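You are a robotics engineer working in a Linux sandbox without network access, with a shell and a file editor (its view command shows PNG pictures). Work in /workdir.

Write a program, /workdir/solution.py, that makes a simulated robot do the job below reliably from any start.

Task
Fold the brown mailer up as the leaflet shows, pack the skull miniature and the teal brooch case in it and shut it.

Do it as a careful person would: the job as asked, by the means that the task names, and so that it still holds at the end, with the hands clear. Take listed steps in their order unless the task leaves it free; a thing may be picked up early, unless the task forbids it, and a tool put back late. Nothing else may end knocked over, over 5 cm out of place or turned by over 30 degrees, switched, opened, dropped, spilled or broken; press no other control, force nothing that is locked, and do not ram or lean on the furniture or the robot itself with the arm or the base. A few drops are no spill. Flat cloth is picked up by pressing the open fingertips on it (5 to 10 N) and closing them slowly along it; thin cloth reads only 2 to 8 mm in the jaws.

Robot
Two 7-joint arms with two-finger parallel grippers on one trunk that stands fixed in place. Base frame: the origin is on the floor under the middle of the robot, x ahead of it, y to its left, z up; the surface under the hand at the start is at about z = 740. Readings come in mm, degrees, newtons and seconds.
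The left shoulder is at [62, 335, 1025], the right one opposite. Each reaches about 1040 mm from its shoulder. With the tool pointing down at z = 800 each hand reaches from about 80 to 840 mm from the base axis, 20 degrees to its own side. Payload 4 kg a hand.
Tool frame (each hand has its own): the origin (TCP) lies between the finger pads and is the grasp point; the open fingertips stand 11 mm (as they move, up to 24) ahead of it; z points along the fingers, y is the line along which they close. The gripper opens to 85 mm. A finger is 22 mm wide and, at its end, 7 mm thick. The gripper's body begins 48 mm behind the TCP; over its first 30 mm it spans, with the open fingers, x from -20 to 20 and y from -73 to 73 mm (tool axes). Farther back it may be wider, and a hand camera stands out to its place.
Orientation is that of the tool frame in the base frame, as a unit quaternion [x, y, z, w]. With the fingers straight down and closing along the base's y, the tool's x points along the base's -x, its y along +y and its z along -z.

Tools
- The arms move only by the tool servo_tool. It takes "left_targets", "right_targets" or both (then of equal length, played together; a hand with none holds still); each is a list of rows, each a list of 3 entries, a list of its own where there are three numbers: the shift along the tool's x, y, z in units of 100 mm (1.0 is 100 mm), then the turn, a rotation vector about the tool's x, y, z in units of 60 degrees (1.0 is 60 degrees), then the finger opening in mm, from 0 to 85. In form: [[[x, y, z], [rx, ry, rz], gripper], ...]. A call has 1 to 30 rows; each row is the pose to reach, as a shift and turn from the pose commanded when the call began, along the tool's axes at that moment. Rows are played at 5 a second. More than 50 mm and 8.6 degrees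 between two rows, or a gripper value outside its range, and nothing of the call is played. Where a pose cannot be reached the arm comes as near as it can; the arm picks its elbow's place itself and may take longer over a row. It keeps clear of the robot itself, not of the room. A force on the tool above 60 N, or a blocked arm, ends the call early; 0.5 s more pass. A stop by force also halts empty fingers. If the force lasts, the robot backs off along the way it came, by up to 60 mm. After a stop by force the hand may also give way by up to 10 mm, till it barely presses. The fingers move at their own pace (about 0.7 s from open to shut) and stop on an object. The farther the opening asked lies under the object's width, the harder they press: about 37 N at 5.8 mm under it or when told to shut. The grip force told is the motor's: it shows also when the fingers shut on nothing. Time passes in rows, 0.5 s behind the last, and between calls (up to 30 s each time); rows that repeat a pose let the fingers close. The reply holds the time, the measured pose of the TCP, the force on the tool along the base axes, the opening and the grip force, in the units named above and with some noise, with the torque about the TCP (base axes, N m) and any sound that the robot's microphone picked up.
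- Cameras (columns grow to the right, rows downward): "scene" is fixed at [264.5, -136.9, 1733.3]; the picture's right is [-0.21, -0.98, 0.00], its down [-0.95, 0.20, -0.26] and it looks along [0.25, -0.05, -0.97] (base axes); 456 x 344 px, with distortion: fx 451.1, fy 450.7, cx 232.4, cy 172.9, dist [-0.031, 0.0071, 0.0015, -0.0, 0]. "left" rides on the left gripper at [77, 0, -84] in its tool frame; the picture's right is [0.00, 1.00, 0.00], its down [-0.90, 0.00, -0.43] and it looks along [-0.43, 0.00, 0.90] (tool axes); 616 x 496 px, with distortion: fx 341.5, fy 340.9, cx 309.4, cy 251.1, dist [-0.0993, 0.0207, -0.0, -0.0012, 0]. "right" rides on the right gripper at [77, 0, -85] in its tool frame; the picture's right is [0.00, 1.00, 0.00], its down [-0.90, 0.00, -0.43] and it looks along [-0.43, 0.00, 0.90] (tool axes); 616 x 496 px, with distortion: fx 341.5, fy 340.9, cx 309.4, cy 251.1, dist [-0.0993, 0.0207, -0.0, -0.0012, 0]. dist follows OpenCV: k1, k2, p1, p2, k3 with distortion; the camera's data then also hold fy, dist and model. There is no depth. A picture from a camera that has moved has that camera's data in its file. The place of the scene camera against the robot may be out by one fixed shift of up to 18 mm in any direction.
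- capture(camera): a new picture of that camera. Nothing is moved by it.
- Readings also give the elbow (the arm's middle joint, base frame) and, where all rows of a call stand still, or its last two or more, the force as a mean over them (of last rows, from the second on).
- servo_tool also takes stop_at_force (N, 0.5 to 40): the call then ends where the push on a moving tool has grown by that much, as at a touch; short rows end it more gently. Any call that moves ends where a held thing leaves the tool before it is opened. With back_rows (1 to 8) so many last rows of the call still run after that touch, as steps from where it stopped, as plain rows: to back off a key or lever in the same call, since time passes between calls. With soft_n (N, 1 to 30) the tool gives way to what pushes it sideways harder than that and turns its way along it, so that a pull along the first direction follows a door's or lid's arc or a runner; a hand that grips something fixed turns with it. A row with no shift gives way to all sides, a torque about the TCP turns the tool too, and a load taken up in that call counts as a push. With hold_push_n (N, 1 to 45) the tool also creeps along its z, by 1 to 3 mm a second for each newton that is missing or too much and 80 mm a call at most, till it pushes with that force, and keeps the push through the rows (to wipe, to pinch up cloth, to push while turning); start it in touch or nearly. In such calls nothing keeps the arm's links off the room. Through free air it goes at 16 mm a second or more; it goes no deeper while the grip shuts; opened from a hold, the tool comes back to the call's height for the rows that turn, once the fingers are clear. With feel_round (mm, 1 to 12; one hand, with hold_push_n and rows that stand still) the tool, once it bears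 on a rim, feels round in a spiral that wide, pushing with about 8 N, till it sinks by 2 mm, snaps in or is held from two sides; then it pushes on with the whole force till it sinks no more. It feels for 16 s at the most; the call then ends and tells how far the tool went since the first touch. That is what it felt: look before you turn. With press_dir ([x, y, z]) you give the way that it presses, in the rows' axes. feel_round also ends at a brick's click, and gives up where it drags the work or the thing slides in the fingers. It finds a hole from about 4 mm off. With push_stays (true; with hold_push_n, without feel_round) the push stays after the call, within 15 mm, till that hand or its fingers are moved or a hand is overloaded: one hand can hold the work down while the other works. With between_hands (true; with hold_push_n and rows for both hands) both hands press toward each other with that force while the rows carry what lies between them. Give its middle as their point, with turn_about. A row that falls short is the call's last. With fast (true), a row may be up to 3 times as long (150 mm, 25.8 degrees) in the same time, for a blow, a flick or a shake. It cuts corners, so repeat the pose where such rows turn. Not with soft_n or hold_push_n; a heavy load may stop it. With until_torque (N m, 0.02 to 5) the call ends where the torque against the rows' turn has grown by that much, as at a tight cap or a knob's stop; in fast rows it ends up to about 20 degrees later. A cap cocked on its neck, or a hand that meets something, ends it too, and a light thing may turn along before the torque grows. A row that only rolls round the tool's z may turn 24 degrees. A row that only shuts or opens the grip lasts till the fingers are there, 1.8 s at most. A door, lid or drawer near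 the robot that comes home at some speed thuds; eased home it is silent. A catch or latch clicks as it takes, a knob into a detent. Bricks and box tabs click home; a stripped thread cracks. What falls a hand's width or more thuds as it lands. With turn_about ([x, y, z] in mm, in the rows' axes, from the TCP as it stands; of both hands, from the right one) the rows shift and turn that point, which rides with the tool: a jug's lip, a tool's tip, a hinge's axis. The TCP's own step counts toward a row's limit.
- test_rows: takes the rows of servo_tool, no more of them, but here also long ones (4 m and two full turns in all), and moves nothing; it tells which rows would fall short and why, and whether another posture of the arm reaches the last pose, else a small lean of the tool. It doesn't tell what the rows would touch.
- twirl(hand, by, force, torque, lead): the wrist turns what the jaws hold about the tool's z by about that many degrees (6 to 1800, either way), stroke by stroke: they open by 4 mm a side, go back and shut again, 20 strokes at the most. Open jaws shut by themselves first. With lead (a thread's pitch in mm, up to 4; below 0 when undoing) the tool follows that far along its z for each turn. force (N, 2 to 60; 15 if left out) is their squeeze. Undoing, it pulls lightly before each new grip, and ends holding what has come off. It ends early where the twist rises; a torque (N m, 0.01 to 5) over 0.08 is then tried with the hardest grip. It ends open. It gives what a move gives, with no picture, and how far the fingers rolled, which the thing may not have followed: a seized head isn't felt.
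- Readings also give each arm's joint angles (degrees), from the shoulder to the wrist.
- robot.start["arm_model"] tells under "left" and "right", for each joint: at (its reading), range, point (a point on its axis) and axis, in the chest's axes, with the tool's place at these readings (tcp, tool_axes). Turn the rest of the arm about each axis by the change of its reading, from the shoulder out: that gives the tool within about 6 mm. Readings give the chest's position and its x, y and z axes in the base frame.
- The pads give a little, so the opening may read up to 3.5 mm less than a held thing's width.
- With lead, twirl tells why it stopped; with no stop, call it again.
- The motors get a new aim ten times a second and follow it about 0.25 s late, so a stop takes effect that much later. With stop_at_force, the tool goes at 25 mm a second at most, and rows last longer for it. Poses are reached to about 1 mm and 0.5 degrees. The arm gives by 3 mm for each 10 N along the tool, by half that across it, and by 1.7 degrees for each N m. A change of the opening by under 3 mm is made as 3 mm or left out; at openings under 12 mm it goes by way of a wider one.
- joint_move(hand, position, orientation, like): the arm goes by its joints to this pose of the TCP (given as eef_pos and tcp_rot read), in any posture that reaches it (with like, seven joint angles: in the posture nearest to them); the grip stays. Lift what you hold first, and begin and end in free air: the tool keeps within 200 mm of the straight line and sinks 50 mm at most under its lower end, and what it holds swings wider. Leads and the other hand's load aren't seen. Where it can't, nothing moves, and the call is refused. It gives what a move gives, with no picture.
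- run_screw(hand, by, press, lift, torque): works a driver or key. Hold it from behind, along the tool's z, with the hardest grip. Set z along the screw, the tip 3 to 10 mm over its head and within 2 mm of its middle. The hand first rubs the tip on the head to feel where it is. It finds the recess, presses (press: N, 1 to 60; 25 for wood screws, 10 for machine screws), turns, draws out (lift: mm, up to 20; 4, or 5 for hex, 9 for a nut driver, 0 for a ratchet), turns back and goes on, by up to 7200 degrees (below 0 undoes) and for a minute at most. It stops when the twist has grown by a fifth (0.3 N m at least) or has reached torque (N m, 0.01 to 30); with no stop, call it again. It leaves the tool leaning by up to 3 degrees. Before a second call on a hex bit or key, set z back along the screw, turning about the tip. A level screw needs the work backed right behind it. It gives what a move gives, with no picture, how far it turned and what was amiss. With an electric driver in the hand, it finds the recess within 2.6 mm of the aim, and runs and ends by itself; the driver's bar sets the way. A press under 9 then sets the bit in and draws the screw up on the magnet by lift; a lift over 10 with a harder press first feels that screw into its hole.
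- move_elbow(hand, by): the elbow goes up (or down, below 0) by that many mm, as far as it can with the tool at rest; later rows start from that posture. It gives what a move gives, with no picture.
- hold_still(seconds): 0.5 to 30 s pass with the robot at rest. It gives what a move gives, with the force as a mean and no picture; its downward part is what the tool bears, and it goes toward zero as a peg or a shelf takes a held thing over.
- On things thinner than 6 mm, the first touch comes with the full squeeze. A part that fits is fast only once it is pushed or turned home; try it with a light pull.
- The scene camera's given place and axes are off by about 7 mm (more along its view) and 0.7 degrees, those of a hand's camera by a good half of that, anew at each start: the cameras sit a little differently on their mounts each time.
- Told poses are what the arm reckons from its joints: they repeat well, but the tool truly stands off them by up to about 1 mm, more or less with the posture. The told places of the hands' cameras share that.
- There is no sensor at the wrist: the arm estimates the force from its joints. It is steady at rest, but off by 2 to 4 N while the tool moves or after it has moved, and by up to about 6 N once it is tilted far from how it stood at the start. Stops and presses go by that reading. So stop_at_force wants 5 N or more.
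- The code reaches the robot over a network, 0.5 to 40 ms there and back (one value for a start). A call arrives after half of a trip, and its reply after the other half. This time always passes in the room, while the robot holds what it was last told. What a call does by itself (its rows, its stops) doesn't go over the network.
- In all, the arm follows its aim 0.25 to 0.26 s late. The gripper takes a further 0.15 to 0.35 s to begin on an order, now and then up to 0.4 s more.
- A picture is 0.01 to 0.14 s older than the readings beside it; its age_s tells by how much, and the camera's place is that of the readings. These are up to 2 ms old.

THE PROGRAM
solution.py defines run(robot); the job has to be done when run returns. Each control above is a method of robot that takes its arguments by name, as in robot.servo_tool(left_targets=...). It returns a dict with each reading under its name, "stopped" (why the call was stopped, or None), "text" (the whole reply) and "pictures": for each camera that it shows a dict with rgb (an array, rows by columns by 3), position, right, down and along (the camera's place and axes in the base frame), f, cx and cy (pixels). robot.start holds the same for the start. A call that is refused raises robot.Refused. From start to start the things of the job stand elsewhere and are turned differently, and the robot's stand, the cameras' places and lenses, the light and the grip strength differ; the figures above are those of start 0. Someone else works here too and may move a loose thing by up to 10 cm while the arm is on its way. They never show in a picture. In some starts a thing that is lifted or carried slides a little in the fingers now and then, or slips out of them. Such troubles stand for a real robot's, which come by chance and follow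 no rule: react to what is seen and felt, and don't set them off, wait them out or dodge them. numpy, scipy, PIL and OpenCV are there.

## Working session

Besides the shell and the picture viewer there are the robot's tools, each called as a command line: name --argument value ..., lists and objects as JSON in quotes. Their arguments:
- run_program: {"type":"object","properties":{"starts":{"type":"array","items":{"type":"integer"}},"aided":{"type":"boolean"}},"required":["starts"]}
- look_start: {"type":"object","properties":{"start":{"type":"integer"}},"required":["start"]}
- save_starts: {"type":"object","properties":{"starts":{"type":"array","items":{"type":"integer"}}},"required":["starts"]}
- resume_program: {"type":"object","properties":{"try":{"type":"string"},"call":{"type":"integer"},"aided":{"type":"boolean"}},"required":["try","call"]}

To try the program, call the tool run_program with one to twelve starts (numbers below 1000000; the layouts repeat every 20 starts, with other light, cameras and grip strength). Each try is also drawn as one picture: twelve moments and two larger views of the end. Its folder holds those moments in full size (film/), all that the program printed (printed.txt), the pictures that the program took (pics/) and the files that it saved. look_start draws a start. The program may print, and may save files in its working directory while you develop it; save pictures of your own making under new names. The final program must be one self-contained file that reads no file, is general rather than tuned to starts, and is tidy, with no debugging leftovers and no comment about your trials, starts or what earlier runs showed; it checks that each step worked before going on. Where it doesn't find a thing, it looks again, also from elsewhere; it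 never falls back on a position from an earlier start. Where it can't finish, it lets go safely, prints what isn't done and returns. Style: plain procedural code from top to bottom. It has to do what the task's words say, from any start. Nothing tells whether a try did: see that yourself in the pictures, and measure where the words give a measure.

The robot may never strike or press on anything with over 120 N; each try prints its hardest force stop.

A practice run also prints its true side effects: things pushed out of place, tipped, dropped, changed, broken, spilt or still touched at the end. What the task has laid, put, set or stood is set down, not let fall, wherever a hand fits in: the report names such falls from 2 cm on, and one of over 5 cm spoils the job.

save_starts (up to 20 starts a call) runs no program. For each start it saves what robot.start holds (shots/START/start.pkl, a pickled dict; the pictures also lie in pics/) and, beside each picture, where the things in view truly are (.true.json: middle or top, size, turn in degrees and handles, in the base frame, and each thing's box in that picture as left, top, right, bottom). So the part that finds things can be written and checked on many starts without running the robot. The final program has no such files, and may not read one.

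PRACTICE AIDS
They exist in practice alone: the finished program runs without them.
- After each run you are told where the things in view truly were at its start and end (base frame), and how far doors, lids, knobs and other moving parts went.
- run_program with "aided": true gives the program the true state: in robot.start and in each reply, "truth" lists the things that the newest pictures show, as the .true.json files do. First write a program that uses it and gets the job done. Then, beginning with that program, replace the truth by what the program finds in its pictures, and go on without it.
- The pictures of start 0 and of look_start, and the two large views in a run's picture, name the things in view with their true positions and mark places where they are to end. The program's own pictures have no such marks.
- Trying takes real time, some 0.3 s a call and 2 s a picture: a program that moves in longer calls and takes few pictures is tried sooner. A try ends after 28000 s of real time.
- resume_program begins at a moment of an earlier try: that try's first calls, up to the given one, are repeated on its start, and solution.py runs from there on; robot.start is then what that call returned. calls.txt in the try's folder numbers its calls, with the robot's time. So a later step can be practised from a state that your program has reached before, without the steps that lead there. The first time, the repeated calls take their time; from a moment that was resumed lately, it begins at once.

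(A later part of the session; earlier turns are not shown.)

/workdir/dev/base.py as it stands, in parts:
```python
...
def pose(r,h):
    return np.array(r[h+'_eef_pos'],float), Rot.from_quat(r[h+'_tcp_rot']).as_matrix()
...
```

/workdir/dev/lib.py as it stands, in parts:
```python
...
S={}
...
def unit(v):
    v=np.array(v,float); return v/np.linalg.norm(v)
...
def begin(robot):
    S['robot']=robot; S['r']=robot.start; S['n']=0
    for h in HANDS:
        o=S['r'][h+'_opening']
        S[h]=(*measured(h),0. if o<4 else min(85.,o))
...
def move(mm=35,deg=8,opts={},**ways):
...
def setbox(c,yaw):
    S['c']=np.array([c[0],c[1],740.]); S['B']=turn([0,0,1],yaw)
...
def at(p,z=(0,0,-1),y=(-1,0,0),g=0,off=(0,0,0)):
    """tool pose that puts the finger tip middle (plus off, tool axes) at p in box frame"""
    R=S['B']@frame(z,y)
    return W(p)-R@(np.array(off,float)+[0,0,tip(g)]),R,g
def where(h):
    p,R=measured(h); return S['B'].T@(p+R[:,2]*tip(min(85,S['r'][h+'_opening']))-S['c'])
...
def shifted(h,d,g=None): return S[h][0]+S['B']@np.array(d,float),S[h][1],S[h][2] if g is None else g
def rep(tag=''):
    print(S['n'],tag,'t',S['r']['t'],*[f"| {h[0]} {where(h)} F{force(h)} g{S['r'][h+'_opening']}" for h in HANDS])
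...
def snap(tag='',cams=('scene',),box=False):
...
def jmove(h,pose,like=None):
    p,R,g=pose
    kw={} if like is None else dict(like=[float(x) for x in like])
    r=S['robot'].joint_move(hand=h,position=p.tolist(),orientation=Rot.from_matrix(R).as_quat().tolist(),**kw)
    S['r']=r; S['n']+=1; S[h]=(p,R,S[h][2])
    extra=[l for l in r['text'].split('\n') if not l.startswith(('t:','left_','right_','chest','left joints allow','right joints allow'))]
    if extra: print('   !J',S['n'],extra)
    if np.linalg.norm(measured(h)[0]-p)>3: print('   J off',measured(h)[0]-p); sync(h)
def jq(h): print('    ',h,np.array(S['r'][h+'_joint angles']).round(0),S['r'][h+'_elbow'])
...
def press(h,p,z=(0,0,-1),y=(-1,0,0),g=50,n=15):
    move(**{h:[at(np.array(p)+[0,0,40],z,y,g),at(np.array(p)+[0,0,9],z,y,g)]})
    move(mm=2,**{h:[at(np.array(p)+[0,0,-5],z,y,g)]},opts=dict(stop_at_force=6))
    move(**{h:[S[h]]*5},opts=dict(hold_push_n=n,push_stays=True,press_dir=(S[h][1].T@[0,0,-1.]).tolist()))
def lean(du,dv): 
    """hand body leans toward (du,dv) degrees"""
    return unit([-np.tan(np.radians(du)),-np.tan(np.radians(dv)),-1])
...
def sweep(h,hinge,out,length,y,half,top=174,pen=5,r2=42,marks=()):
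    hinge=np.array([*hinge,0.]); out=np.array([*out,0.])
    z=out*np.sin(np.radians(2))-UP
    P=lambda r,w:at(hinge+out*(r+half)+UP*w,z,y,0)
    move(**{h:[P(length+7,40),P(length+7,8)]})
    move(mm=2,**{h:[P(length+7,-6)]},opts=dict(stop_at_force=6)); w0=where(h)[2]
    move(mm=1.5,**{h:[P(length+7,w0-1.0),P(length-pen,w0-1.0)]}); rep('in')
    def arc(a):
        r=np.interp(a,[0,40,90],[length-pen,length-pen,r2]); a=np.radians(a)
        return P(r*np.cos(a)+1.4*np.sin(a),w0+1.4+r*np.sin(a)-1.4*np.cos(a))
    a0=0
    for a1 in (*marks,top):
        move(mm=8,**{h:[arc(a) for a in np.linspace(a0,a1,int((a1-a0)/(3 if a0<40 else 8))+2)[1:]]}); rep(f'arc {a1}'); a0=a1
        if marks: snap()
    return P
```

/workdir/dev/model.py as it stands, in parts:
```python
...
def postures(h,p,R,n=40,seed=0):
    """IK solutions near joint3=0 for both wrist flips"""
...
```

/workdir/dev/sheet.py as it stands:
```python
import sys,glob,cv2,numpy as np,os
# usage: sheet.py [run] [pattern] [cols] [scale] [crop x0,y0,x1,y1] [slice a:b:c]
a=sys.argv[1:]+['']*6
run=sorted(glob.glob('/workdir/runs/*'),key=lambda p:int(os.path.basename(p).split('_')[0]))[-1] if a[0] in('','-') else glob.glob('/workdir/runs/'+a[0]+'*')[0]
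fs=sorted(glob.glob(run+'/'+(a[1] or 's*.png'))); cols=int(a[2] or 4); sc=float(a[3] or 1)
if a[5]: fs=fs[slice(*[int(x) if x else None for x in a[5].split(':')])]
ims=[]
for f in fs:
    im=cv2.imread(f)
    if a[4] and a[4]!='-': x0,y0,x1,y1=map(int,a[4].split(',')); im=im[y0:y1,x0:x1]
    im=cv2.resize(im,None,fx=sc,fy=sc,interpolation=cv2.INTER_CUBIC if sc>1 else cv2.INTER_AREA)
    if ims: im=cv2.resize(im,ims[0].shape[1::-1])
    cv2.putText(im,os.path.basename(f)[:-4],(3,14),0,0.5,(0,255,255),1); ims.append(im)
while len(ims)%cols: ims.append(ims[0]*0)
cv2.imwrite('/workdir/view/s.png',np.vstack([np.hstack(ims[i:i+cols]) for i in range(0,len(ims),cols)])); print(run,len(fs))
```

```bash
cd /workdir; cat >> dev/lib.py <<'E'
def corner(p,z,y,g,cx,cy):
    """pose that puts the finger tip's corner (cx,cy in tool axes, signs) at p"""
    return at(p,z,y,g,off=(11*cx,(g/2+7)*cy,0))
E
cat > solution.py <<'E'
import sys; sys.path.insert(0,'/workdir/dev')
from lib import *
def run(robot):
    begin(robot); setbox([589,18],-86)
    zl=lean(0,-10); Y=(-1,0,0)
    P=lambda s,v,w:corner((s*160,v,w),zl,Y,0,1,0)
    move(left=[P(-1,66,60),P(-1,66,8)],right=[P(1,66,60),P(1,66,8)]); jq('left'); jq('right')
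    w0={}
    for h,s in(('left',-1),('right',1)):
        move(mm=2,**{h:[P(s,66,-5)]},opts=dict(stop_at_force=6)); w0[h]=where(h)[2]-11*np.sin(np.radians(10))
    print(w0)
    move(mm=4,left=[P(-1,47,w0['left'])],right=[P(1,47,w0['right'])]); rep('at'); snap()
    setbox([470,60],-90)
    move(mm=8,left=[P(-1,47,w0['left'])],right=[P(1,47,w0['right'])]); rep('pulled'); 
    move(left=[P(-1,55,10),P(-1,55,100)],right=[P(1,55,10),P(1,55,100)]); snap(box=True)
    press('right',(55,32,0),z=lean(0,0),g=30,n=10); rep('pressed')
    H=np.array([-55,-51.5,1.4])
    def arc(a,r=42):
        z=lean(-15,np.interp(a,[0,70],[-25,-5])); a=np.radians(a)
        return corner(H+r*np.array([0,-np.cos(a),np.sin(a)])+1.4*np.array([0,-np.sin(a),-np.cos(a)]),z,Y,0,-1,0)
    move(left=[arc(60,110),arc(-15,80),arc(-22,48)]); jq('left'); rep('under'); snap()
    a0=-22
    for a1 in (40,90,140,165,174):
        move(mm=8,left=[arc(a,np.interp(a,[0,80],[48,42])) for a in np.linspace(a0,a1,int((a1-a0)/8)+2)[1:]]); rep(f'arc {a1}'); a0=a1; snap()
    move(left=[arc(a,52) for a in (150,120,90,70)]+[arc(70,110),at((-200,-60,200),g=0)]); snap(cams=('scene','left'))
    move(right=[shifted('right',(0,0,100))]); snap(box=True)
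    move(right=[at((0,-51.5,90),y=(0,1,0),g=50)]); jq('right')
    move(right=[at((0,-51.5,15),y=(0,1,0),g=50)])
    move(right=[at((0,-51.5,15),y=(0,1,0),g=0)]*5); rep('pinch'); snap(cams=('scene','left'))
    for w in (30,60,110):
        move(mm=10,right=[at((0,-51.5,15+w),y=(0,1,0),g=0)]); rep('up'); snap(cams=('scene','left'))
    move(mm=10,right=[at((0,-51.5,15),y=(0,1,0),g=0)]); rep('down'); snap(cams=('scene','left'))
E
```

```text
(no output)
```

run_program --starts '[18]' --aided true

```text
start 18: the program ran to its end; ended at 48 s after 45 calls; force stops 0; side effects: none; picture: runs/014_start18/film.png
truly, at the start (base frame, mm): brown mailer middle [589.0, 18.0, 741.0], turned -86.0 degrees; skull miniature middle [520.0, -220.0, 748.0], turned -165.0 degrees; brown mailer inside top [593.0, 19.0, 743.0], turned -86.0 degrees; teal brooch case middle [613.0, -260.0, 748.0], turned 87.0 degrees; brown mailer right inner wall middle [600.0, -158.0, 741.0], turned to -0.0 degrees (shut 90.0, open 0.0); brown mailer right front ear middle [517.0, -89.0, 741.0], turned to -0.0 degrees (shut 90.0, open 0.0); brown mailer left front ear middle [504.0, 116.0, 741.0], turned to -0.0 degrees (shut 90.0, open 0.0); brown mailer right wall top middle [598.0, -126.0, 741.0], turned to -0.0 degrees (shut 90.0, open 0.0); brown mailer front wall middle [509.0, 13.0, 741.0], turned to 0.0 degrees (shut 90.0, open 0.0); brown mailer right outer wall middle [596.0, -94.0, 741.0], turned to -0.0 degrees (shut 90.0, open 0.0); brown mailer left outer wall middle [583.0, 131.0, 741.0], turned to -0.0 degrees (shut 90.0, open 0.0); brown mailer left wall top middle [581.0, 163.0, 741.0], turned to -0.0 degrees (shut 90.0, open 0.0); brown mailer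 left inner wall middle [579.0, 194.0, 741.0], turned to -0.0 degrees (shut 90.0, open 0.0); leaflet middle [802.0, -325.0, 873.0], turned -90.0 degrees; brown mailer left back ear middle [662.0, 125.0, 741.0], turned to 0.0 degrees (shut 90.0, open 0.0); brown mailer right back ear middle [675.0, -79.0, 741.0], turned to 0.0 degrees (shut 90.0, open 0.0)
truly, at the end (base frame, mm): brown mailer middle [468.0, 47.0, 742.0], turned -90.0 degrees; skull miniature middle [503.0, -225.0, 748.0], turned -142.0 degrees; brown mailer inside top [472.0, 47.0, 743.0], turned -90.0 degrees; teal brooch case middle [613.0, -260.0, 748.0], turned 87.0 degrees; brown mailer front wall middle [388.0, 48.0, 742.0], turned to -0.0 degrees (shut 90.0, open 0.0); brown mailer right front ear middle [389.0, -55.0, 742.0], turned to 0.0 degrees (shut 90.0, open 0.0); brown mailer left front ear middle [389.0, 150.0, 742.0], turned to 0.0 degrees (shut 90.0, open 0.0); brown mailer right outer wall middle [468.0, -65.0, 742.0], turned to 0.0 degrees (shut 90.0, open 0.0); brown mailer left outer wall middle [468.0, 160.0, 742.0], turned to 0.0 degrees (shut 90.0, open 0.0); brown mailer back wall middle [549.0, 47.0, 742.0], turned to 0.0 degrees (shut 90.0, open 0.0); brown mailer right wall top middle [468.0, -97.0, 742.0], turned to 0.0 degrees (shut 90.0, open 0.0); brown mailer left wall top middle [468.0, 192.0, 742.0], turned to -0.0 degrees (shut 90.0, open 0.0); brown mailer right back ear middle [547.0, -55.0, 742.0], turned to 0.0 degrees (shut 90.0, open 0.0); brown mailer left back ear middle [547.0, 150.0, 742.0], turned to 0.0 degrees (shut 90.0, open 0.0); brown mailer right inner wall middle [468.0, -129.0, 742.0], turned to 0.1 degrees (shut 90.0, open 0.0); brown mailer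 left inner wall middle [469.0, 224.0, 742.0], turned to 0.0 degrees (shut 90.0, open 0.0)
truly, parts that move: brown mailer right inner wall turns from 90 (shut) to 0 (open) degrees: -0 at the start, -0 to 0.1 on the way, 0.1 at the end; brown mailer right front ear turns from 90 (shut) to 0 (open) degrees: -0 at the start, -0 to -0 on the way, 0 at the end; brown mailer left front ear turns from 90 (shut) to 0 (open) degrees: -0 at the start, -0 to -0 on the way, 0 at the end; brown mailer right wall top turns from 90 (shut) to 0 (open) degrees: -0 at the start, -0 to -0 on the way, 0 at the end; brown mailer front wall turns from 90 (shut) to 0 (open) degrees: 0 at the start, 0 to 0 on the way, -0 at the end; brown mailer right outer wall turns from 90 (shut) to 0 (open) degrees: -0 at the start, -0 to -0 on the way, 0 at the end; brown mailer left outer wall turns from 90 (shut) to 0 (open) degrees: -0 at the start, -0 to -0 on the way, 0 at the end; brown mailer left wall top turns from 90 (shut) to 0 (open) degrees: -0 at the start, -0 to -0 on the way, -0 at the end
2.9 | l [-160.    57.7    1.7] F[-0.9  0.8 -1.1] g0.0 | r [160.1  57.7   1.6] F[-0.5  1.5 -0.7] g0.0
8 SNAP  ([468.0, 48.0, 742.0], -90.0, 0) 
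11 pressed t 19.2 | l [-171.8   68.1  101.9] F[-1.9 -2.7 -1.2] g0.0 | r [54.4 32.2  2.5] F[ 0.3 -2.4  9.1] g30.5
   ! 12 ['left hand out of reach, approached as far as the arm can: row 10 (row 10: joint 4 at its end (1 is at the shoulder); short by 29.0 mm and 4.0 degrees)']
     left [ 36.  29.  -3. 145.  -1. -16. 146.] [228.9, 216.0, 1392.9]
12 under t 22.4 | l [ -54.5 -128.1   31.5] F[ 1.2 -1.8  0.9] g0.0 | r [54.3 32.3  2.4] F[ 0.6 -2.6 10.4] g30.5
13 SNAP  ([468.0, 48.0, 741.0], -90.0, 0) 
   ! 14 ['left hand out of reach, approached as far as the arm can: row 2 (row 2: joint 4, 7 at its end (1 is at the shoulder); short by 6.0 mm and 1.0 degrees)']
14 arc 40 t 23.7 | l [ -55.4 -123.9   23.4] F[ 1.2 -1.2 -0.7] g0.0 | r [54.3 32.3  2.4] F[ 0.5 -2.6 10.2] g30.5
15 SNAP  ([468.0, 48.0, 741.0], -90.0, 0) 
16 arc 90 t 26.5 | l [-54.9 -63.9  42.8] F[-0.1 -1.6 -0.2] g0.0 | r [54.3 32.3  2.4] F[ 0.5 -2.4 10.1] g30.5
17 SNAP  ([468.0, 48.0, 741.0], -90.0, 0) 
18 arc 140 t 28.4 | l [-54.6 -30.9  28.4] F[-1.8 -1.5  0.5] g0.0 | r [54.3 32.5  2.4] F[ 0.4 -2.4 10.2] g30.5
19 SNAP  ([468.0, 48.0, 741.0], -90.0, 0) 
20 arc 165 t 29.8 | l [-55.5 -22.7  12.4] F[ 0.4 -3.6  2.1] g0.0 | r [54.3 32.5  2.4] F[ 0.3 -2.4 10.1] g30.5
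21 SNAP  ([468.0, 48.0, 741.0], -90.0, 0) 
22 arc 174 t 30.8 | l [-55.3 -20.7   6.5] F[-0.3 -3.1  0.1] g0.0 | r [54.3 32.5  2.4] F[ 0.4 -2.5 10.1] g30.5
23 SNAP  ([468.0, 48.0, 741.0], -90.0, 0) 
26 SNAP  ([468.0, 48.0, 741.0], -90.0, 0) 
28 SNAP  ([468.0, 47.0, 742.0], -90.0, 0) 
     right [ 35.  42. -19.  87.  16.  54.  31.] [290.9, -175.0, 1339.9]
31 pinch t 40.7 | l [-200.5  -60.8  200.4] F[-0.4 -0.9 -1.8] g0.0 | r [  0.6 -51.7   9.3] F[-0.9  0.8 -0.7] g0.0
33 SNAP  ([468.0, 47.0, 742.0], -90.0, 0) 
34 up t 41.9 | l [-200.5  -60.8  200.4] F[-0.5 -0.9 -1.8] g0.0 | r [  0.9 -50.8  39.9] F[ 0.   0.4 -0.3] g0.0
36 SNAP  ([468.0, 47.0, 742.0], -90.0, 0) 
37 up t 43.1 | l [-200.5  -60.8  200.4] F[-0.4 -0.9 -1.8] g0.0 | r [  0.6 -51.1  69.9] F[ 0.3 -0.1 -1.6] g0.0
39 SNAP  ([468.0, 47.0, 742.0], -90.0, 0) 
40 up t 44.8 | l [-200.5  -60.8  200.4] F[-0.4 -0.9 -1.7] g0.0 | r [  0.6 -51.2 119.4] F[-0.8  0.1 -0.6] g0.0
42 SNAP  ([468.0, 47.0, 742.0], -90.0, 0) 
43 down t 47.6 | l [-200.5  -60.8  200.4] F[-0.5 -0.8 -1.7] g0.0 | r [  1.4 -51.1   9.2] F[ 0.5 -0.1  0.4] g0.0
45 SNAP  ([468.0, 47.0, 742.0], -90.0, 0)
```

```bash
cd /workdir; cat runs/014_start18/calls.txt | head -12; cat > solution.py <<'E'
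import sys; sys.path.insert(0,'/workdir/dev')
from lib import *
def run(robot):
    begin(robot); setbox([468,48],-90); Y=(-1,0,0)
    move(right=[at((200,-60,120),g=0)])
    press('left',(-55,32,0),z=lean(0,0),g=30,n=10); rep('pressed')
    H=np.array([55,-51.5,1.4])
    def arc(a,r=42):
        z=lean(np.interp(a,[0,70],[0,12]),np.interp(a,[0,70],[-25,-3])); a=np.radians(a)
        return corner(H+r*np.array([0,-np.cos(a),np.sin(a)])+1.4*np.array([0,-np.sin(a),-np.cos(a)]),z,Y,0,-1,0)
    move(right=[arc(30,110),arc(-15,80),arc(-22,50)]); jq('right'); rep('under'); snap()
    a0=-22
    for a1 in (40,90,140,165,174):
        move(mm=8,right=[arc(a,np.interp(a,[0,80],[50,42])) for a in np.linspace(a0,a1,int((a1-a0)/8)+2)[1:]]); rep(f'arc {a1}'); a0=a1; snap()
    move(right=[arc(a,48) for a in (150,120,90,70)]+[arc(70,110),at((200,-60,200),g=0)]); snap(cams=('scene','right'))
    move(left=[shifted('left',(0,0,100)),at((-200,0,150))]); snap(box=True)
    move(right=[at((0,-51.5,90),y=(0,1,0),g=50)]); jq('right')
    move(right=[at((0,-51.5,15),y=(0,1,0),g=50)])
    move(right=[at((0,-51.5,15),y=(0,1,0),g=0)]*5); rep('pinch'); snap(cams=('scene','left'))
    for w in (30,60,110):
        move(mm=10,right=[at((0,-51.5,15+w),y=(0,1,0),g=0)]); rep('up'); snap(cams=('scene','left'))
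    move(mm=10,right=[at((0,-51.5,15),y=(0,1,0),g=0)]); rep('down'); snap(cams=('scene','left'))
E
```

```text
1 3.1 s servo_tool
2 5.2 s servo_tool
3 7.4 s servo_tool
4 8.9 s servo_tool
5 8.9 s capture
6 12.9 s servo_tool
7 14.2 s servo_tool
8 14.3 s capture
9 16.0 s servo_tool
10 17.7 s servo_tool
11 19.2 s servo_tool
12 22.4 s servo_tool
```

resume_program --try "014_start18" --call 8 --aided true

```text
start 18: the program ran to its end; ended at 49 s after 38 calls; force stops 0; side effects: none; picture: runs/015_start18/film.png
truly, at the start (base frame, mm): brown mailer middle [589.0, 18.0, 741.0], turned -86.0 degrees; skull miniature middle [520.0, -220.0, 748.0], turned -165.0 degrees; brown mailer inside top [593.0, 19.0, 743.0], turned -86.0 degrees; teal brooch case middle [613.0, -260.0, 748.0], turned 87.0 degrees; brown mailer right inner wall middle [600.0, -158.0, 741.0], turned to -0.0 degrees (shut 90.0, open 0.0); brown mailer right front ear middle [517.0, -89.0, 741.0], turned to -0.0 degrees (shut 90.0, open 0.0); brown mailer left front ear middle [504.0, 116.0, 741.0], turned to -0.0 degrees (shut 90.0, open 0.0); brown mailer right wall top middle [598.0, -126.0, 741.0], turned to -0.0 degrees (shut 90.0, open 0.0); brown mailer front wall middle [509.0, 13.0, 741.0], turned to 0.0 degrees (shut 90.0, open 0.0); brown mailer right outer wall middle [596.0, -94.0, 741.0], turned to -0.0 degrees (shut 90.0, open 0.0); brown mailer left outer wall middle [583.0, 131.0, 741.0], turned to -0.0 degrees (shut 90.0, open 0.0); brown mailer left wall top middle [581.0, 163.0, 741.0], turned to -0.0 degrees (shut 90.0, open 0.0); brown mailer left inner wall middle [579.0, 194.0, 741.0], turned to -0.0 degrees (shut 90.0, open 0.0); leaflet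 middle [802.0, -325.0, 873.0], turned -90.0 degrees; brown mailer left back ear middle [662.0, 125.0, 741.0], turned to 0.0 degrees (shut 90.0, open 0.0); brown mailer right back ear middle [675.0, -79.0, 741.0], turned to 0.0 degrees (shut 90.0, open 0.0)
truly, at the end (base frame, mm): brown mailer middle [478.0, 44.0, 742.0], turned -85.0 degrees; skull miniature middle [503.0, -225.0, 748.0], turned -142.0 degrees; brown mailer inside top [482.0, 44.0, 743.0], turned -85.0 degrees; teal brooch case middle [613.0, -260.0, 748.0], turned 87.0 degrees; brown mailer front wall middle [398.0, 37.0, 742.0], turned to 0.0 degrees (shut 90.0, open 0.0); brown mailer left front ear middle [390.0, 139.0, 742.0], turned to 0.0 degrees (shut 90.0, open 0.0); brown mailer right front ear middle [409.0, -65.0, 742.0], turned to 0.1 degrees (shut 90.0, open 0.0); brown mailer left outer wall middle [468.0, 156.0, 742.0], turned to 0.7 degrees (shut 90.0, open 0.0); brown mailer right outer wall middle [489.0, -68.0, 742.0], turned to -0.0 degrees (shut 90.0, open 0.0); brown mailer back wall middle [558.0, 52.0, 742.0], turned to 0.0 degrees (shut 90.0, open 0.0); brown mailer left wall top middle [465.0, 188.0, 742.0], turned to -0.0 degrees (shut 90.0, open 0.0); brown mailer right wall top middle [492.0, -100.0, 742.0], turned to 0.0 degrees (shut 90.0, open 0.0); brown mailer left inner wall middle [462.0, 220.0, 743.0], turned to 0.0 degrees (shut 90.0, open 0.0); brown mailer left back ear middle [547.0, 153.0, 742.0], turned to 0.2 degrees (shut 90.0, open 0.0); brown mailer right back ear middle [567.0, -50.0, 742.0], turned to 0.1 degrees (shut 90.0, open 0.0); brown mailer right inner wall middle [495.0, -131.0, 742.0], turned to 0.1 degrees (shut 90.0, open 0.0)
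truly, parts that move: brown mailer right inner wall turns from 90 (shut) to 0 (open) degrees: -0 at the start, -0 to 0.1 on the way, 0.1 at the end; brown mailer right front ear turns from 90 (shut) to 0 (open) degrees: -0 at the start, -0 to 0.1 on the way, 0.1 at the end; brown mailer left front ear turns from 90 (shut) to 0 (open) degrees: -0 at the start, -0 to -0 on the way, 0 at the end; brown mailer right wall top turns from 90 (shut) to 0 (open) degrees: -0 at the start, -0 to -0 on the way, 0 at the end; brown mailer front wall turns from 90 (shut) to 0 (open) degrees: 0 at the start, 0 to 0.5 on the way, 0 at the end; brown mailer right outer wall turns from 90 (shut) to 0 (open) degrees: -0 at the start, -0 to -0 on the way, -0 at the end; brown mailer left outer wall turns from 90 (shut) to 0 (open) degrees: -0 at the start, -0 to 0.7 on the way, 0.7 at the end; brown mailer left wall top turns from 90 (shut) to 0 (open) degrees: -0 at the start, -0 to -0 on the way, -0 at the end
4 pressed t 20.5 | l [-55.   32.    2.5] F[-2.3 -2.5 10.2] g30.5 | r [198.8 -59.9 119. ] F[-0.9  1.1 -0.1] g0.0
     right [ 60.  44.  -4. 123.  89.  25.  30.] [209.9, -76.1, 1325.1]
5 under t 23.3 | l [-54.8  32.7   2.4] F[-2.6 -2.1  9.8] g30.5 | r [  54.1 -108.   -24.3] F[ 1.5 -3.1 -0.4] g0.0
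6 SNAP  ([470.0, 47.0, 741.0], -89.0, 0) 
7 arc 40 t 25.5 | l [-54.5  34.4   2.5] F[-0.9  2.2  8.7] g30.5 | r [ 53.6 -98.   27.8] F[-0.5  0.5 -0.1] g0.0
8 SNAP  ([478.0, 44.0, 741.0], -85.0, 0) LOW=1
9 arc 90 t 27.4 | l [-54.5  34.3   2.5] F[-1.1  1.1 11. ] g30.5 | r [ 54.1 -62.9  42.3] F[-1.  -0.3  0. ] g0.0
10 SNAP  ([478.0, 44.0, 741.0], -85.0, 0) LOW=1
11 arc 140 t 29.4 | l [-54.5  34.3   2.5] F[-0.9  1.5 10.4] g30.5 | r [ 53.8 -30.9  28.3] F[-0.7 -0.2  0. ] g0.0
12 SNAP  ([478.0, 44.0, 741.0], -85.0, 0) LOW=1
13 arc 165 t 30.8 | l [-54.5  34.3   2.5] F[-1.   1.4 10.7] g30.5 | r [ 53.4 -22.4  12.2] F[-0.7 -0.6  0.1] g0.0
14 SNAP  ([478.0, 44.0, 741.0], -85.0, 0) LOW=1
15 arc 174 t 31.8 | l [-54.5  34.3   2.5] F[-1.   1.4 10.8] g30.5 | r [ 53.6 -20.2   6. ] F[ 0.6  0.2 -1. ] g0.0
16 SNAP  ([478.0, 44.0, 741.0], -85.0, 0) LOW=1
19 SNAP  ([478.0, 44.0, 741.0], -85.0, 0) LOW=1
21 SNAP  ([478.0, 44.0, 742.0], -85.0, 0) LOW=1
     right [ 30.  43. -26.  86.  22.  56.  33.] [310.0, -194.1, 1334.7]
24 pinch t 42.4 | l [-204.1    8.1  144.2] F[-1.   0.1 -0.6] g0.0 | r [ -0.8 -51.1  15.8] F[ 0.  -0.6  0. ] g0.0
26 SNAP  ([478.0, 44.0, 742.0], -85.0, 0) LOW=1
27 up t 43.7 | l [-204.     8.1  144.3] F[-1.  -0.  -0.5] g0.0 | r [ -1.  -50.7  44.6] F[-0.4  0.7 -1.6] g0.0
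29 SNAP  ([478.0, 44.0, 742.0], -85.0, 0) LOW=1
30 up t 44.9 | l [-204.     8.1  144.3] F[-1.  -0.  -0.5] g0.0 | r [ -1.6 -50.6  75.4] F[-0.5 -0.1 -0.2] g0.0
32 SNAP  ([478.0, 44.0, 742.0], -85.0, 0) LOW=1
33 up t 46.5 | l [-204.     8.1  144.3] F[-1.  -0.  -0.5] g0.0 | r [ -1.3 -50.8 124.9] F[-0.8 -0.5 -0.6] g0.0
35 SNAP  ([478.0, 44.0, 742.0], -85.0, 0) LOW=1
36 down t 49.4 | l [-204.1    8.1  144.3] F[-1.   0.1 -0.5] g0.0 | r [ -1.  -50.8  14.8] F[-0.5 -0.7  1. ] g0.0
38 SNAP  ([478.0, 44.0, 742.0], -85.0, 0) LOW=1
```

```bash
cd /workdir; ls runs/015_start18 runs/015_start18/film; python3 dev/sheet.py - 's*.png' 3 1 - 0:6
```

```text
runs/015_start18:
calls.txt
film
film.png
pics
printed.txt
s006_scene.png
s008_scene.png
s010_scene.png
s012_scene.png
s014_scene.png
s016_scene.png
s018_scene.png
s019_right.png
s021_scene.png
s025_scene.png
s026_left.png
s028_scene.png
s029_left.png
s031_scene.png
s032_left.png
s034_scene.png
s035_left.png
s037_scene.png
s038_left.png
solution.py

runs/015_start18/film:
00_0s.png
01_13s.png
02_14s.png
03_23s.png
04_27s.png
05_31s.png
06_32s.png
07_37s.png
08_42s.png
09_45s.png
10_47s.png
11_49s.png
/workdir/runs/015_start18 6
```

View /workdir/runs/015_start18/film.png

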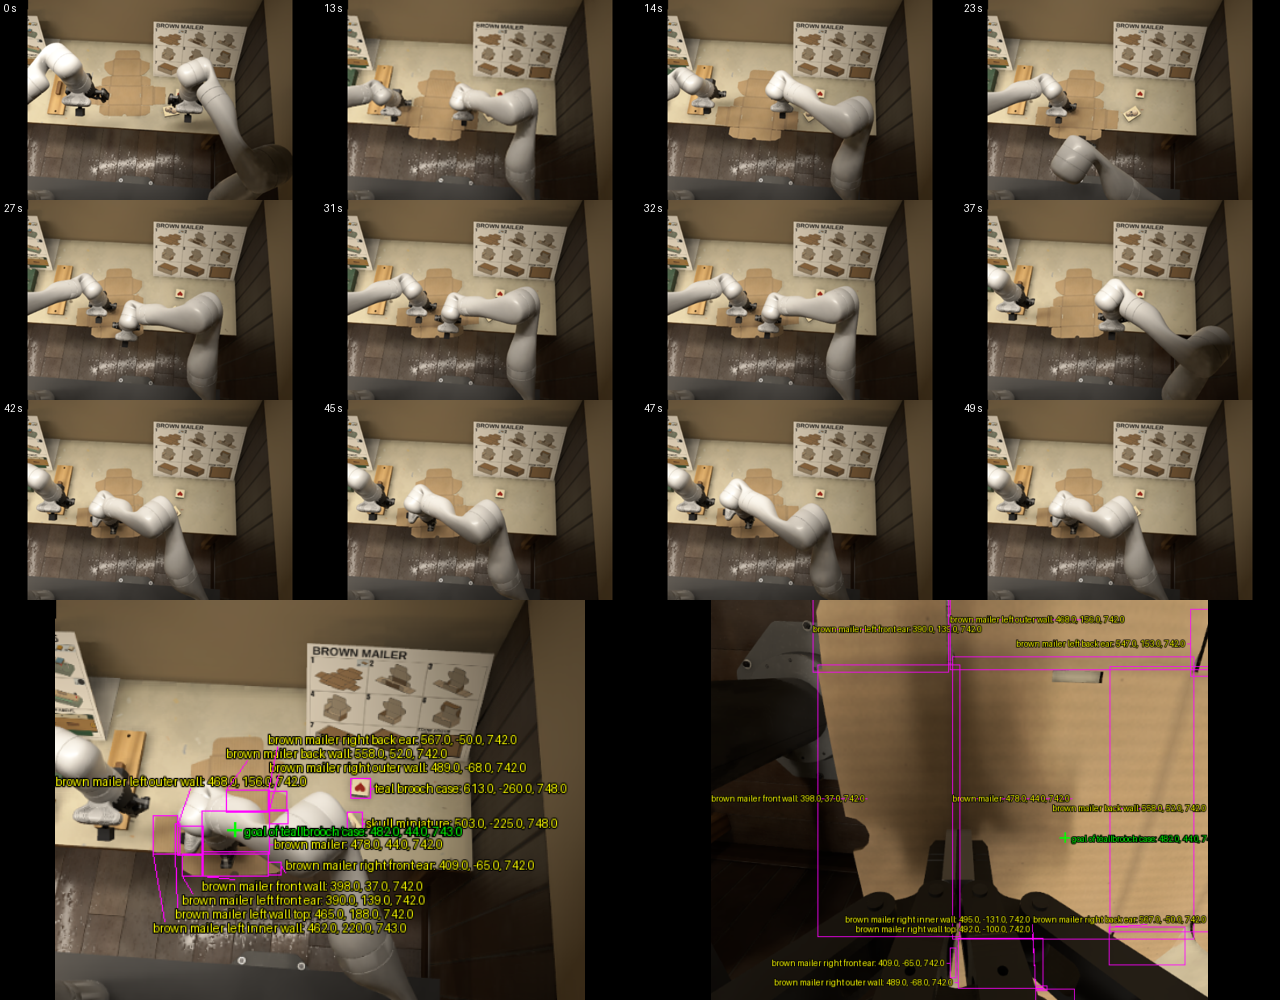

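```bash
cd /workdir; cat >> dev/lib.py <<'E'
def still(h,tag=''):
    r=S['robot'].hold_still(seconds=0.6); S['r']=r; S['n']+=1; rep(tag)
E
cat > solution.py <<'E'
import sys; sys.path.insert(0,'/workdir/dev')
from lib import *
def run(robot):
    begin(robot); setbox([468,48],-90); Y=(-1,0,0)
    move(right=[at((200,-60,120),g=0)])
    press('left',(-10,25,0),z=lean(-5,0),g=60,n=20); rep('pressed')
    H=np.array([55,-51.5,1.4])
    def arc(a,r=42):
        z=lean(np.interp(a,[0,70],[20,15]),np.interp(a,[20,80],[-50,-5])); a=np.radians(a)
        return corner(H+r*np.array([0,-np.cos(a),np.sin(a)])+1.4*np.array([0,-np.sin(a),-np.cos(a)]),z,Y,0,-1,0)
    move(right=[arc(30,110),arc(-15,80),arc(-22,50)]); jq('right'); rep('under'); snap()
    a0=-22
    for a1 in (-10,-3,4,12,25,40,65,90,140,165,174):
        move(mm=8,right=[arc(a,np.interp(a,[0,80],[48,42])) for a in np.linspace(a0,a1,int((a1-a0)/8)+2)[1:]]); rep(f'arc {a1}'); a0=a1; snap()
    move(right=[arc(a,48) for a in (150,120,90,70)]+[arc(70,110),at((200,-60,200),g=0)]); snap(cams=('scene','right'))
E
```

```text
(no output)
```

resume_program --try "014_start18" --call 8 --aided true

```text
start 18: the program ran to its end; ended at 42 s after 31 calls; force stops 0; side effects: art mailer is still touched; picture: runs/016_start18/film.png
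truly, at the start (base frame, mm): brown mailer middle [589.0, 18.0, 741.0], turned -86.0 degrees; skull miniature middle [520.0, -220.0, 748.0], turned -165.0 degrees; brown mailer inside top [593.0, 19.0, 743.0], turned -86.0 degrees; teal brooch case middle [613.0, -260.0, 748.0], turned 87.0 degrees; brown mailer right inner wall middle [600.0, -158.0, 741.0], turned to -0.0 degrees (shut 90.0, open 0.0); brown mailer right front ear middle [517.0, -89.0, 741.0], turned to -0.0 degrees (shut 90.0, open 0.0); brown mailer left front ear middle [504.0, 116.0, 741.0], turned to -0.0 degrees (shut 90.0, open 0.0); brown mailer right wall top middle [598.0, -126.0, 741.0], turned to -0.0 degrees (shut 90.0, open 0.0); brown mailer front wall middle [509.0, 13.0, 741.0], turned to 0.0 degrees (shut 90.0, open 0.0); brown mailer right outer wall middle [596.0, -94.0, 741.0], turned to -0.0 degrees (shut 90.0, open 0.0); brown mailer left outer wall middle [583.0, 131.0, 741.0], turned to -0.0 degrees (shut 90.0, open 0.0); brown mailer left wall top middle [581.0, 163.0, 741.0], turned to -0.0 degrees (shut 90.0, open 0.0); brown mailer left inner wall middle [579.0, 194.0, 741.0], turned to -0.0 degrees (shut 90.0, open 0.0); leaflet middle [802.0, -325.0, 873.0], turned -90.0 degrees; brown mailer left back ear middle [662.0, 125.0, 741.0], turned to 0.0 degrees (shut 90.0, open 0.0); brown mailer right back ear middle [675.0, -79.0, 741.0], turned to 0.0 degrees (shut 90.0, open 0.0)
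truly, at the end (base frame, mm): brown mailer middle [471.0, 44.0, 741.0], turned -89.0 degrees; skull miniature middle [503.0, -225.0, 748.0], turned -142.0 degrees; brown mailer inside top [475.0, 44.0, 743.0], turned -89.0 degrees; teal brooch case middle [613.0, -260.0, 748.0], turned 87.0 degrees; brown mailer back wall middle [552.0, 45.0, 742.0], turned to 0.2 degrees (shut 90.0, open 0.0); brown mailer front wall middle [415.0, 43.0, 770.0], turned to 81.1 degrees (shut 90.0, open 0.0); brown mailer left outer wall middle [470.0, 156.0, 742.0], turned to 0.1 degrees (shut 90.0, open 0.0); brown mailer left back ear middle [549.0, 147.0, 742.0], turned to 0.0 degrees (shut 90.0, open 0.0); brown mailer left front ear middle [402.0, 141.0, 767.0], turned to -34.0 degrees (shut 90.0, open 0.0); brown mailer right back ear middle [551.0, -58.0, 742.0], turned to 0.1 degrees (shut 90.0, open 0.0); brown mailer right outer wall middle [472.0, -69.0, 742.0], turned to 0.1 degrees (shut 90.0, open 0.0); brown mailer left wall top middle [469.0, 188.0, 742.0], turned to -0.0 degrees (shut 90.0, open 0.0); brown mailer lid middle [631.0, 46.0, 742.0], turned to -0.1 degrees (shut 90.0, open 0.0); brown mailer right front ear middle [404.0, -56.0, 767.0], turned to -32.9 degrees (shut 90.0, open 0.0); brown mailer left lid wing middle [630.0, 139.0, 742.0], turned to 0.0 degrees (shut 90.0, open 0.0); brown mailer right wall top middle [473.0, -101.0, 742.0], turned to 0.0 degrees (shut 90.0, open 0.0)
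truly, parts that move: brown mailer right inner wall turns from 90 (shut) to 0 (open) degrees: -0 at the start, -0 to 0.1 on the way, 0.1 at the end; brown mailer right front ear turns from 90 (shut) to 0 (open) degrees: -0 at the start, -32.9 to -0 on the way, -32.9 at the end; brown mailer left front ear turns from 90 (shut) to 0 (open) degrees: -0 at the start, -73.2 to -0 on the way, -34 at the end; brown mailer right wall top turns from 90 (shut) to 0 (open) degrees: -0 at the start, -0 to -0 on the way, 0 at the end; brown mailer front wall turns from 90 (shut) to 0 (open) degrees: 0 at the start, 0 to 159.9 on the way, 81.1 at the end; brown mailer right outer wall turns from 90 (shut) to 0 (open) degrees: -0 at the start, -0 to 0.2 on the way, 0.1 at the end; brown mailer left outer wall turns from 90 (shut) to 0 (open) degrees: -0 at the start, -0 to 0.2 on the way, 0.1 at the end; brown mailer left wall top turns from 90 (shut) to 0 (open) degrees: -0 at the start, -0 to -0 on the way, -0 at the end
4 pressed t 21.1 | l [-12.8  27.    0.4] F[-6.8 -3.8 18.4] g62.1 | r [199.3 -60.  118.6] F[-0.7  0.9  1.4] g0.0
     right [ 68.  65. -11. 139. 129.  74. -26.] [205.8, 23.1, 1200.8]
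5 under t 25.4 | l [-10.6  27.3   0.2] F[-5.4 -4.2 19.9] g62.4 | r [  54.6 -104.1  -29. ] F[ 0.4 -0.5 -0.5] g0.0
6 SNAP  ([469.0, 45.0, 741.0], -90.0, 0) 
7 arc -10 t 26.4 | l [-10.5  27.3   0.2] F[-5.2 -3.9 19.3] g62.4 | r [  55.2 -104.4  -18.1] F[ 0.2  0.1 -1.6] g0.0
8 SNAP  ([469.0, 45.0, 741.0], -90.0, 0) 
9 arc -3 t 27.2 | l [-10.4  27.3   0.2] F[-5.1 -3.8 19.3] g62.4 | r [  54.3 -106.7  -12.9] F[ 1.  -0.4 -2.5] g0.0
10 SNAP  ([469.0, 45.0, 741.0], -90.0, 0) FW=3
11 arc 4 t 28.0 | l [-10.4  27.4   0.2] F[-5.1 -3.9 19.2] g62.4 | r [  54.2 -106.4   -7.6] F[-0.2 -1.1 -3.3] g0.0
12 SNAP  ([469.0, 45.0, 741.0], -90.0, 0) FW=8
13 arc 12 t 29.0 | l [-10.2  27.6   0.2] F[-4.8 -3.3 19.3] g62.4 | r [  54.8 -105.3   -0.9] F[ 1.5 -0.9 -5.2] g0.0
14 SNAP  ([469.0, 45.0, 742.0], -90.0, 0) FW=14
15 arc 25 t 29.9 | l [-9.9 27.5 -0.1] F[-4.4 -2.8 19.1] g62.4 | r [  55.2 -101.9    9.4] F[ 1.9 -2.2 -3.8] g0.0
16 SNAP  ([470.0, 44.0, 742.0], -90.0, 0) FW=25
17 arc 40 t 31.3 | l [-9.8 28.5  0. ] F[-4.1 -1.4 18. ] g62.4 | r [ 55.2 -96.5  21. ] F[ 0.9 -4.5 -2.6] g0.0
18 SNAP  ([471.0, 44.0, 741.0], -89.0, 0) FW=39
19 arc 65 t 32.7 | l [-9.3 28.9 -0.1] F[-4.2 -1.9 20.1] g62.9 | r [ 54.9 -82.3  35.9] F[-0.7 -5.  -1. ] g0.0
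20 SNAP  ([471.0, 44.0, 741.0], -89.0, 0) FW=63
21 arc 90 t 34.1 | l [-9.2 29.  -0.2] F[-3.6 -1.4 19.4] g62.4 | r [ 54.1 -64.7  42.1] F[-2.2 -3.8  0.3] g0.0
22 SNAP  ([471.0, 44.0, 741.0], -89.0, 0) FW=84
23 arc 140 t 36.1 | l [-9.2 29.  -0.3] F[-3.5 -1.3 19.4] g62.4 | r [ 53.8 -30.3  30.7] F[-1.  -3.   5.1] g0.0
24 SNAP  ([471.0, 44.0, 741.0], -89.0, 0) FW=135 LFE=-1
25 arc 165 t 37.5 | l [-9.2 29.1 -0.2] F[-3.4 -0.6 18.9] g62.4 | r [ 53.7 -24.4  23.6] F[  4.  -11.2  21. ] g0.0
26 SNAP  ([471.0, 44.0, 741.0], -89.0, 0) FW=148 LFE=-28
27 arc 174 t 38.4 | l [-9.2 29.1 -0.2] F[-3.3 -0.6 18.9] g62.4 | r [ 53.5 -20.1  15.5] F[ 2.4 -7.8 19.2] g0.0
28 SNAP  ([471.0, 44.0, 741.0], -89.0, 0) FW=160 LFE=-73
31 SNAP  ([471.0, 44.0, 741.0], -89.0, 0) FW=81 LFE=-34 RFE=-33
```

```bash
cd /workdir; cat >> dev/lib.py <<'E'
U=np.array([1.,0,0]); V=np.array([0,1.,0])
def cam_frame(z,x):
    """y axis for a hand pointing along z with its camera toward x"""
    return np.cross(unit(z),np.array(x,float))
def hand(p,z,x,g=0,off=(0,0,0)): return at(p,z,cam_frame(z,x),g,off)
def best_like(h,pose):
    import model
    c=model.postures(h,pose[0],pose[1],n=12); rg=np.array(model.AM[h]['range'])
    c.sort(key=lambda t:-np.min(np.minimum(t[0]-rg[:,0],rg[:,1]-t[0]))+abs(t[0][2]))
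    return c[0][0]
def goto(h,pose):
    jmove(h,pose,best_like(h,pose)); jq(h)
E
cat > solution.py <<'E'
import sys; sys.path.insert(0,'/workdir/dev')
from lib import *
def run(robot):
    begin(robot); setbox([471,44],-89)
    move(left=[shifted('left',(0,0,60)),shifted('left',(-120,0,180),0)])
    fw=81
    def pinch(r,g,a=fw,lift=0):
        d=np.array([0,-np.cos(np.radians(a)),np.sin(np.radians(a))])
        return hand(np.array([45,-51.5,1.4+lift])+d*r,-d,U,g)
    goto('right',pinch(150,40))
    move(right=[pinch(80,40),pinch(22,40)]); move(right=[pinch(22,0)]*5); rep('pinch'); snap()
    move(mm=10,right=[pinch(22,0,lift=50)]); rep('up'); snap(cams=('scene','left'))
    setbox([510,75],-90)
    move(mm=10,right=[pinch(22,0,lift=50)]); rep('moved'); snap(cams=('scene','left'))
    goto('left',hand((-170,165,120),lean(-45,0),V))
    snap(cams=('scene','left'))
E
```

```text
(no output)
```

resume_program --try "016_start18" --call 39 --aided true

```text
start 18: the program ran to its end; ended at 68 s after 14 calls; force stops 0; side effects: art mailer front is still touched; picture: runs/017_start18/film.png
truly, at the start (base frame, mm): brown mailer middle [589.0, 18.0, 741.0], turned -86.0 degrees; skull miniature middle [520.0, -220.0, 748.0], turned -165.0 degrees; brown mailer inside top [593.0, 19.0, 743.0], turned -86.0 degrees; teal brooch case middle [613.0, -260.0, 748.0], turned 87.0 degrees; brown mailer right inner wall middle [600.0, -158.0, 741.0], turned to -0.0 degrees (shut 90.0, open 0.0); brown mailer right front ear middle [517.0, -89.0, 741.0], turned to -0.0 degrees (shut 90.0, open 0.0); brown mailer left front ear middle [504.0, 116.0, 741.0], turned to -0.0 degrees (shut 90.0, open 0.0); brown mailer right wall top middle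 [598.0, -126.0, 741.0], turned to -0.0 degrees (shut 90.0, open 0.0); brown mailer front wall middle [509.0, 13.0, 741.0], turned to 0.0 degrees (shut 90.0, open 0.0); brown mailer right outer wall middle [596.0, -94.0, 741.0], turned to -0.0 degrees (shut 90.0, open 0.0); brown mailer left outer wall middle [583.0, 131.0, 741.0], turned to -0.0 degrees (shut 90.0, open 0.0); brown mailer left wall top middle [581.0, 163.0, 741.0], turned to -0.0 degrees (shut 90.0, open 0.0); brown mailer left inner wall middle [579.0, 194.0, 741.0], turned to -0.0 degrees (shut 90.0, open 0.0); leaflet middle [802.0, -325.0, 873.0], turned -90.0 degrees; brown mailer left back ear middle [662.0, 125.0, 741.0], turned to 0.0 degrees (shut 90.0, open 0.0); brown mailer right back ear middle [675.0, -79.0, 741.0], turned to 0.0 degrees (shut 90.0, open 0.0)
truly, at the end (base frame, mm): brown mailer middle [509.0, 75.0, 782.0], turned -90.0 degrees; skull miniature middle [503.0, -225.0, 748.0], turned -142.0 degrees; brown mailer inside top [513.0, 75.0, 783.0], turned -90.0 degrees; teal brooch case middle [613.0, -260.0, 748.0], turned 87.0 degrees; brown mailer front wall middle [454.0, 75.0, 820.0], turned to 70.6 degrees (shut 90.0, open 0.0); brown mailer right front ear middle [442.0, -24.0, 817.0], turned to -32.8 degrees (shut 90.0, open 0.0); brown mailer right outer wall middle [509.0, -38.0, 783.0], turned to 0.1 degrees (shut 90.0, open 0.0); brown mailer right wall top middle [509.0, -70.0, 783.0], turned to -0.0 degrees (shut 90.0, open 0.0); brown mailer left front ear middle [442.0, 173.0, 817.0], turned to -34.0 degrees (shut 90.0, open 0.0); brown mailer right inner wall middle [509.0, -102.0, 783.0], turned to 0.1 degrees (shut 90.0, open 0.0); brown mailer left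 lid wing middle [667.0, 168.0, 756.0], turned to 0.0 degrees (shut 90.0, open 0.0); brown mailer back wall middle [588.0, 75.0, 768.0], turned to 1.0 degrees (shut 90.0, open 0.0); brown mailer right back ear middle [587.0, -28.0, 769.0], turned to 0.1 degrees (shut 90.0, open 0.0); brown mailer left back ear middle [587.0, 177.0, 768.0], turned to 0.0 degrees (shut 90.0, open 0.0); press platen middle [598.0, 355.0, 761.0], turned 0.0 degrees; brown mailer left outer wall middle [509.0, 187.0, 782.0], turned to 0.0 degrees (shut 90.0, open 0.0)
truly, parts that move: brown mailer right inner wall turns from 90 (shut) to 0 (open) degrees: -0 at the start, -0 to 0.1 on the way, 0.1 at the end; brown mailer right front ear turns from 90 (shut) to 0 (open) degrees: -0 at the start, -70.6 to -0 on the way, -32.8 at the end; brown mailer left front ear turns from 90 (shut) to 0 (open) degrees: -0 at the start, -73.2 to -0 on the way, -34 at the end; brown mailer right wall top turns from 90 (shut) to 0 (open) degrees: -0 at the start, -0 to -0 on the way, -0 at the end; brown mailer front wall turns from 90 (shut) to 0 (open) degrees: 0 at the start, 0 to 159.9 on the way, 70.6 at the end; brown mailer right outer wall turns from 90 (shut) to 0 (open) degrees: -0 at the start, -0 to 0.2 on the way, 0.1 at the end; brown mailer left outer wall turns from 90 (shut) to 0 (open) degrees: -0 at the start, -0 to 0.2 on the way, 0 at the end; brown mailer left wall top turns from 90 (shut) to 0 (open) degrees: -0 at the start, -0 to -0 on the way, -0 at the end
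     right [  50.   25.    2.  101.    8.   48. -142.] [179.9, -195.2, 1405.1]
4 pinch t 57.6 | l [-131.1   24.7  163.3] F[ 0.3 -0.1 -0.2] g0.0 | r [ 44.8 -55.2  22.9] F[ 0.   0.6 -0.4] g2.7
5 SNAP  ([471.0, 44.0, 742.0], -89.0, 0) FW=81 LFE=-34 RFE=-33
6 up t 59.1 | l [-131.1   24.7  163.3] F[ 0.3 -0.2 -0.2] g0.0 | r [ 45.1 -55.3  72.9] F[-0.6 -0.5 -1.2] g2.7
8 SNAP  ([470.0, 44.0, 783.0], -89.0, 9) FW=72 LFE=-34 RFE=-33
9 moved t 60.8 | l [-100.5  -16.6  163.4] F[ 0.3 -0.2 -0.2] g0.0 | r [ 45.2 -55.   72.6] F[ 0.3 -0.6 -0.6] g2.7
11 SNAP  ([509.0, 75.0, 782.0], -90.0, 10) BW=1 FW=71 LFE=-34 RFE=-33
     left [-14.  58.  -1.  60. -43.  78.  29.] [404.1, 424.0, 1247.1]
14 SNAP  ([509.0, 75.0, 782.0], -90.0, 10) BW=1 FW=71 LFE=-34 RFE=-33
```

```bash
cd /workdir; cat > solution.py <<'E'
import sys; sys.path.insert(0,'/workdir/dev')
from lib import *
def run(robot):
    begin(robot); setbox([510,75],-90)
    fw=81
    def pinch(r,g,a=fw,lift=0):
        d=np.array([0,-np.cos(np.radians(a)),np.sin(np.radians(a))])
        return hand(np.array([45,-51.5,1.4+lift])+d*r,-d,U,g)
    move(mm=10,right=[pinch(22,0,60,30)]); rep('tilt'); snap(cams=('scene','left'))
    z=lean(-48,0)
    def arc(a,u=-92,r=113,z=z):
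        # leading upper corner of the finger tip
        a=np.radians(a)
        return hand(np.array([u,51.5+r*np.cos(a)+11*np.sin(a),1.4+r*np.sin(a)]),z,V)
    move(left=[hand((-160,165,20),z,V),hand((-92,165,12),z,V)]); rep('under'); snap(cams=('scene','left'))
    move(mm=6,right=[pinch(22,0,75,0)]); rep('down'); snap(cams=('scene','left'))
    move(right=[pinch(22,30,75,0)]*4+[pinch(90,30,75,0)]); snap(cams=('scene','left'))
    press('right',(50,-5,0),z=lean(8,-12),y=cam_frame(lean(8,-12),U),g=0,n=18); rep('pressed'); snap(cams=('scene','left'))
    a0=6
    for a1 in (30,60,85,105):
        move(mm=12,left=[arc(a) for a in np.linspace(a0,a1,int((a1-a0)/6)+2)[1:]]); rep(f'arc {a1}'); a0=a1; snap(cams=('scene','left'))
    move(mm=15,left=[arc(a) for a in np.linspace(105,30,10)]); rep('back'); snap(cams=('scene','left'))
E
```

```text
(no output)
```

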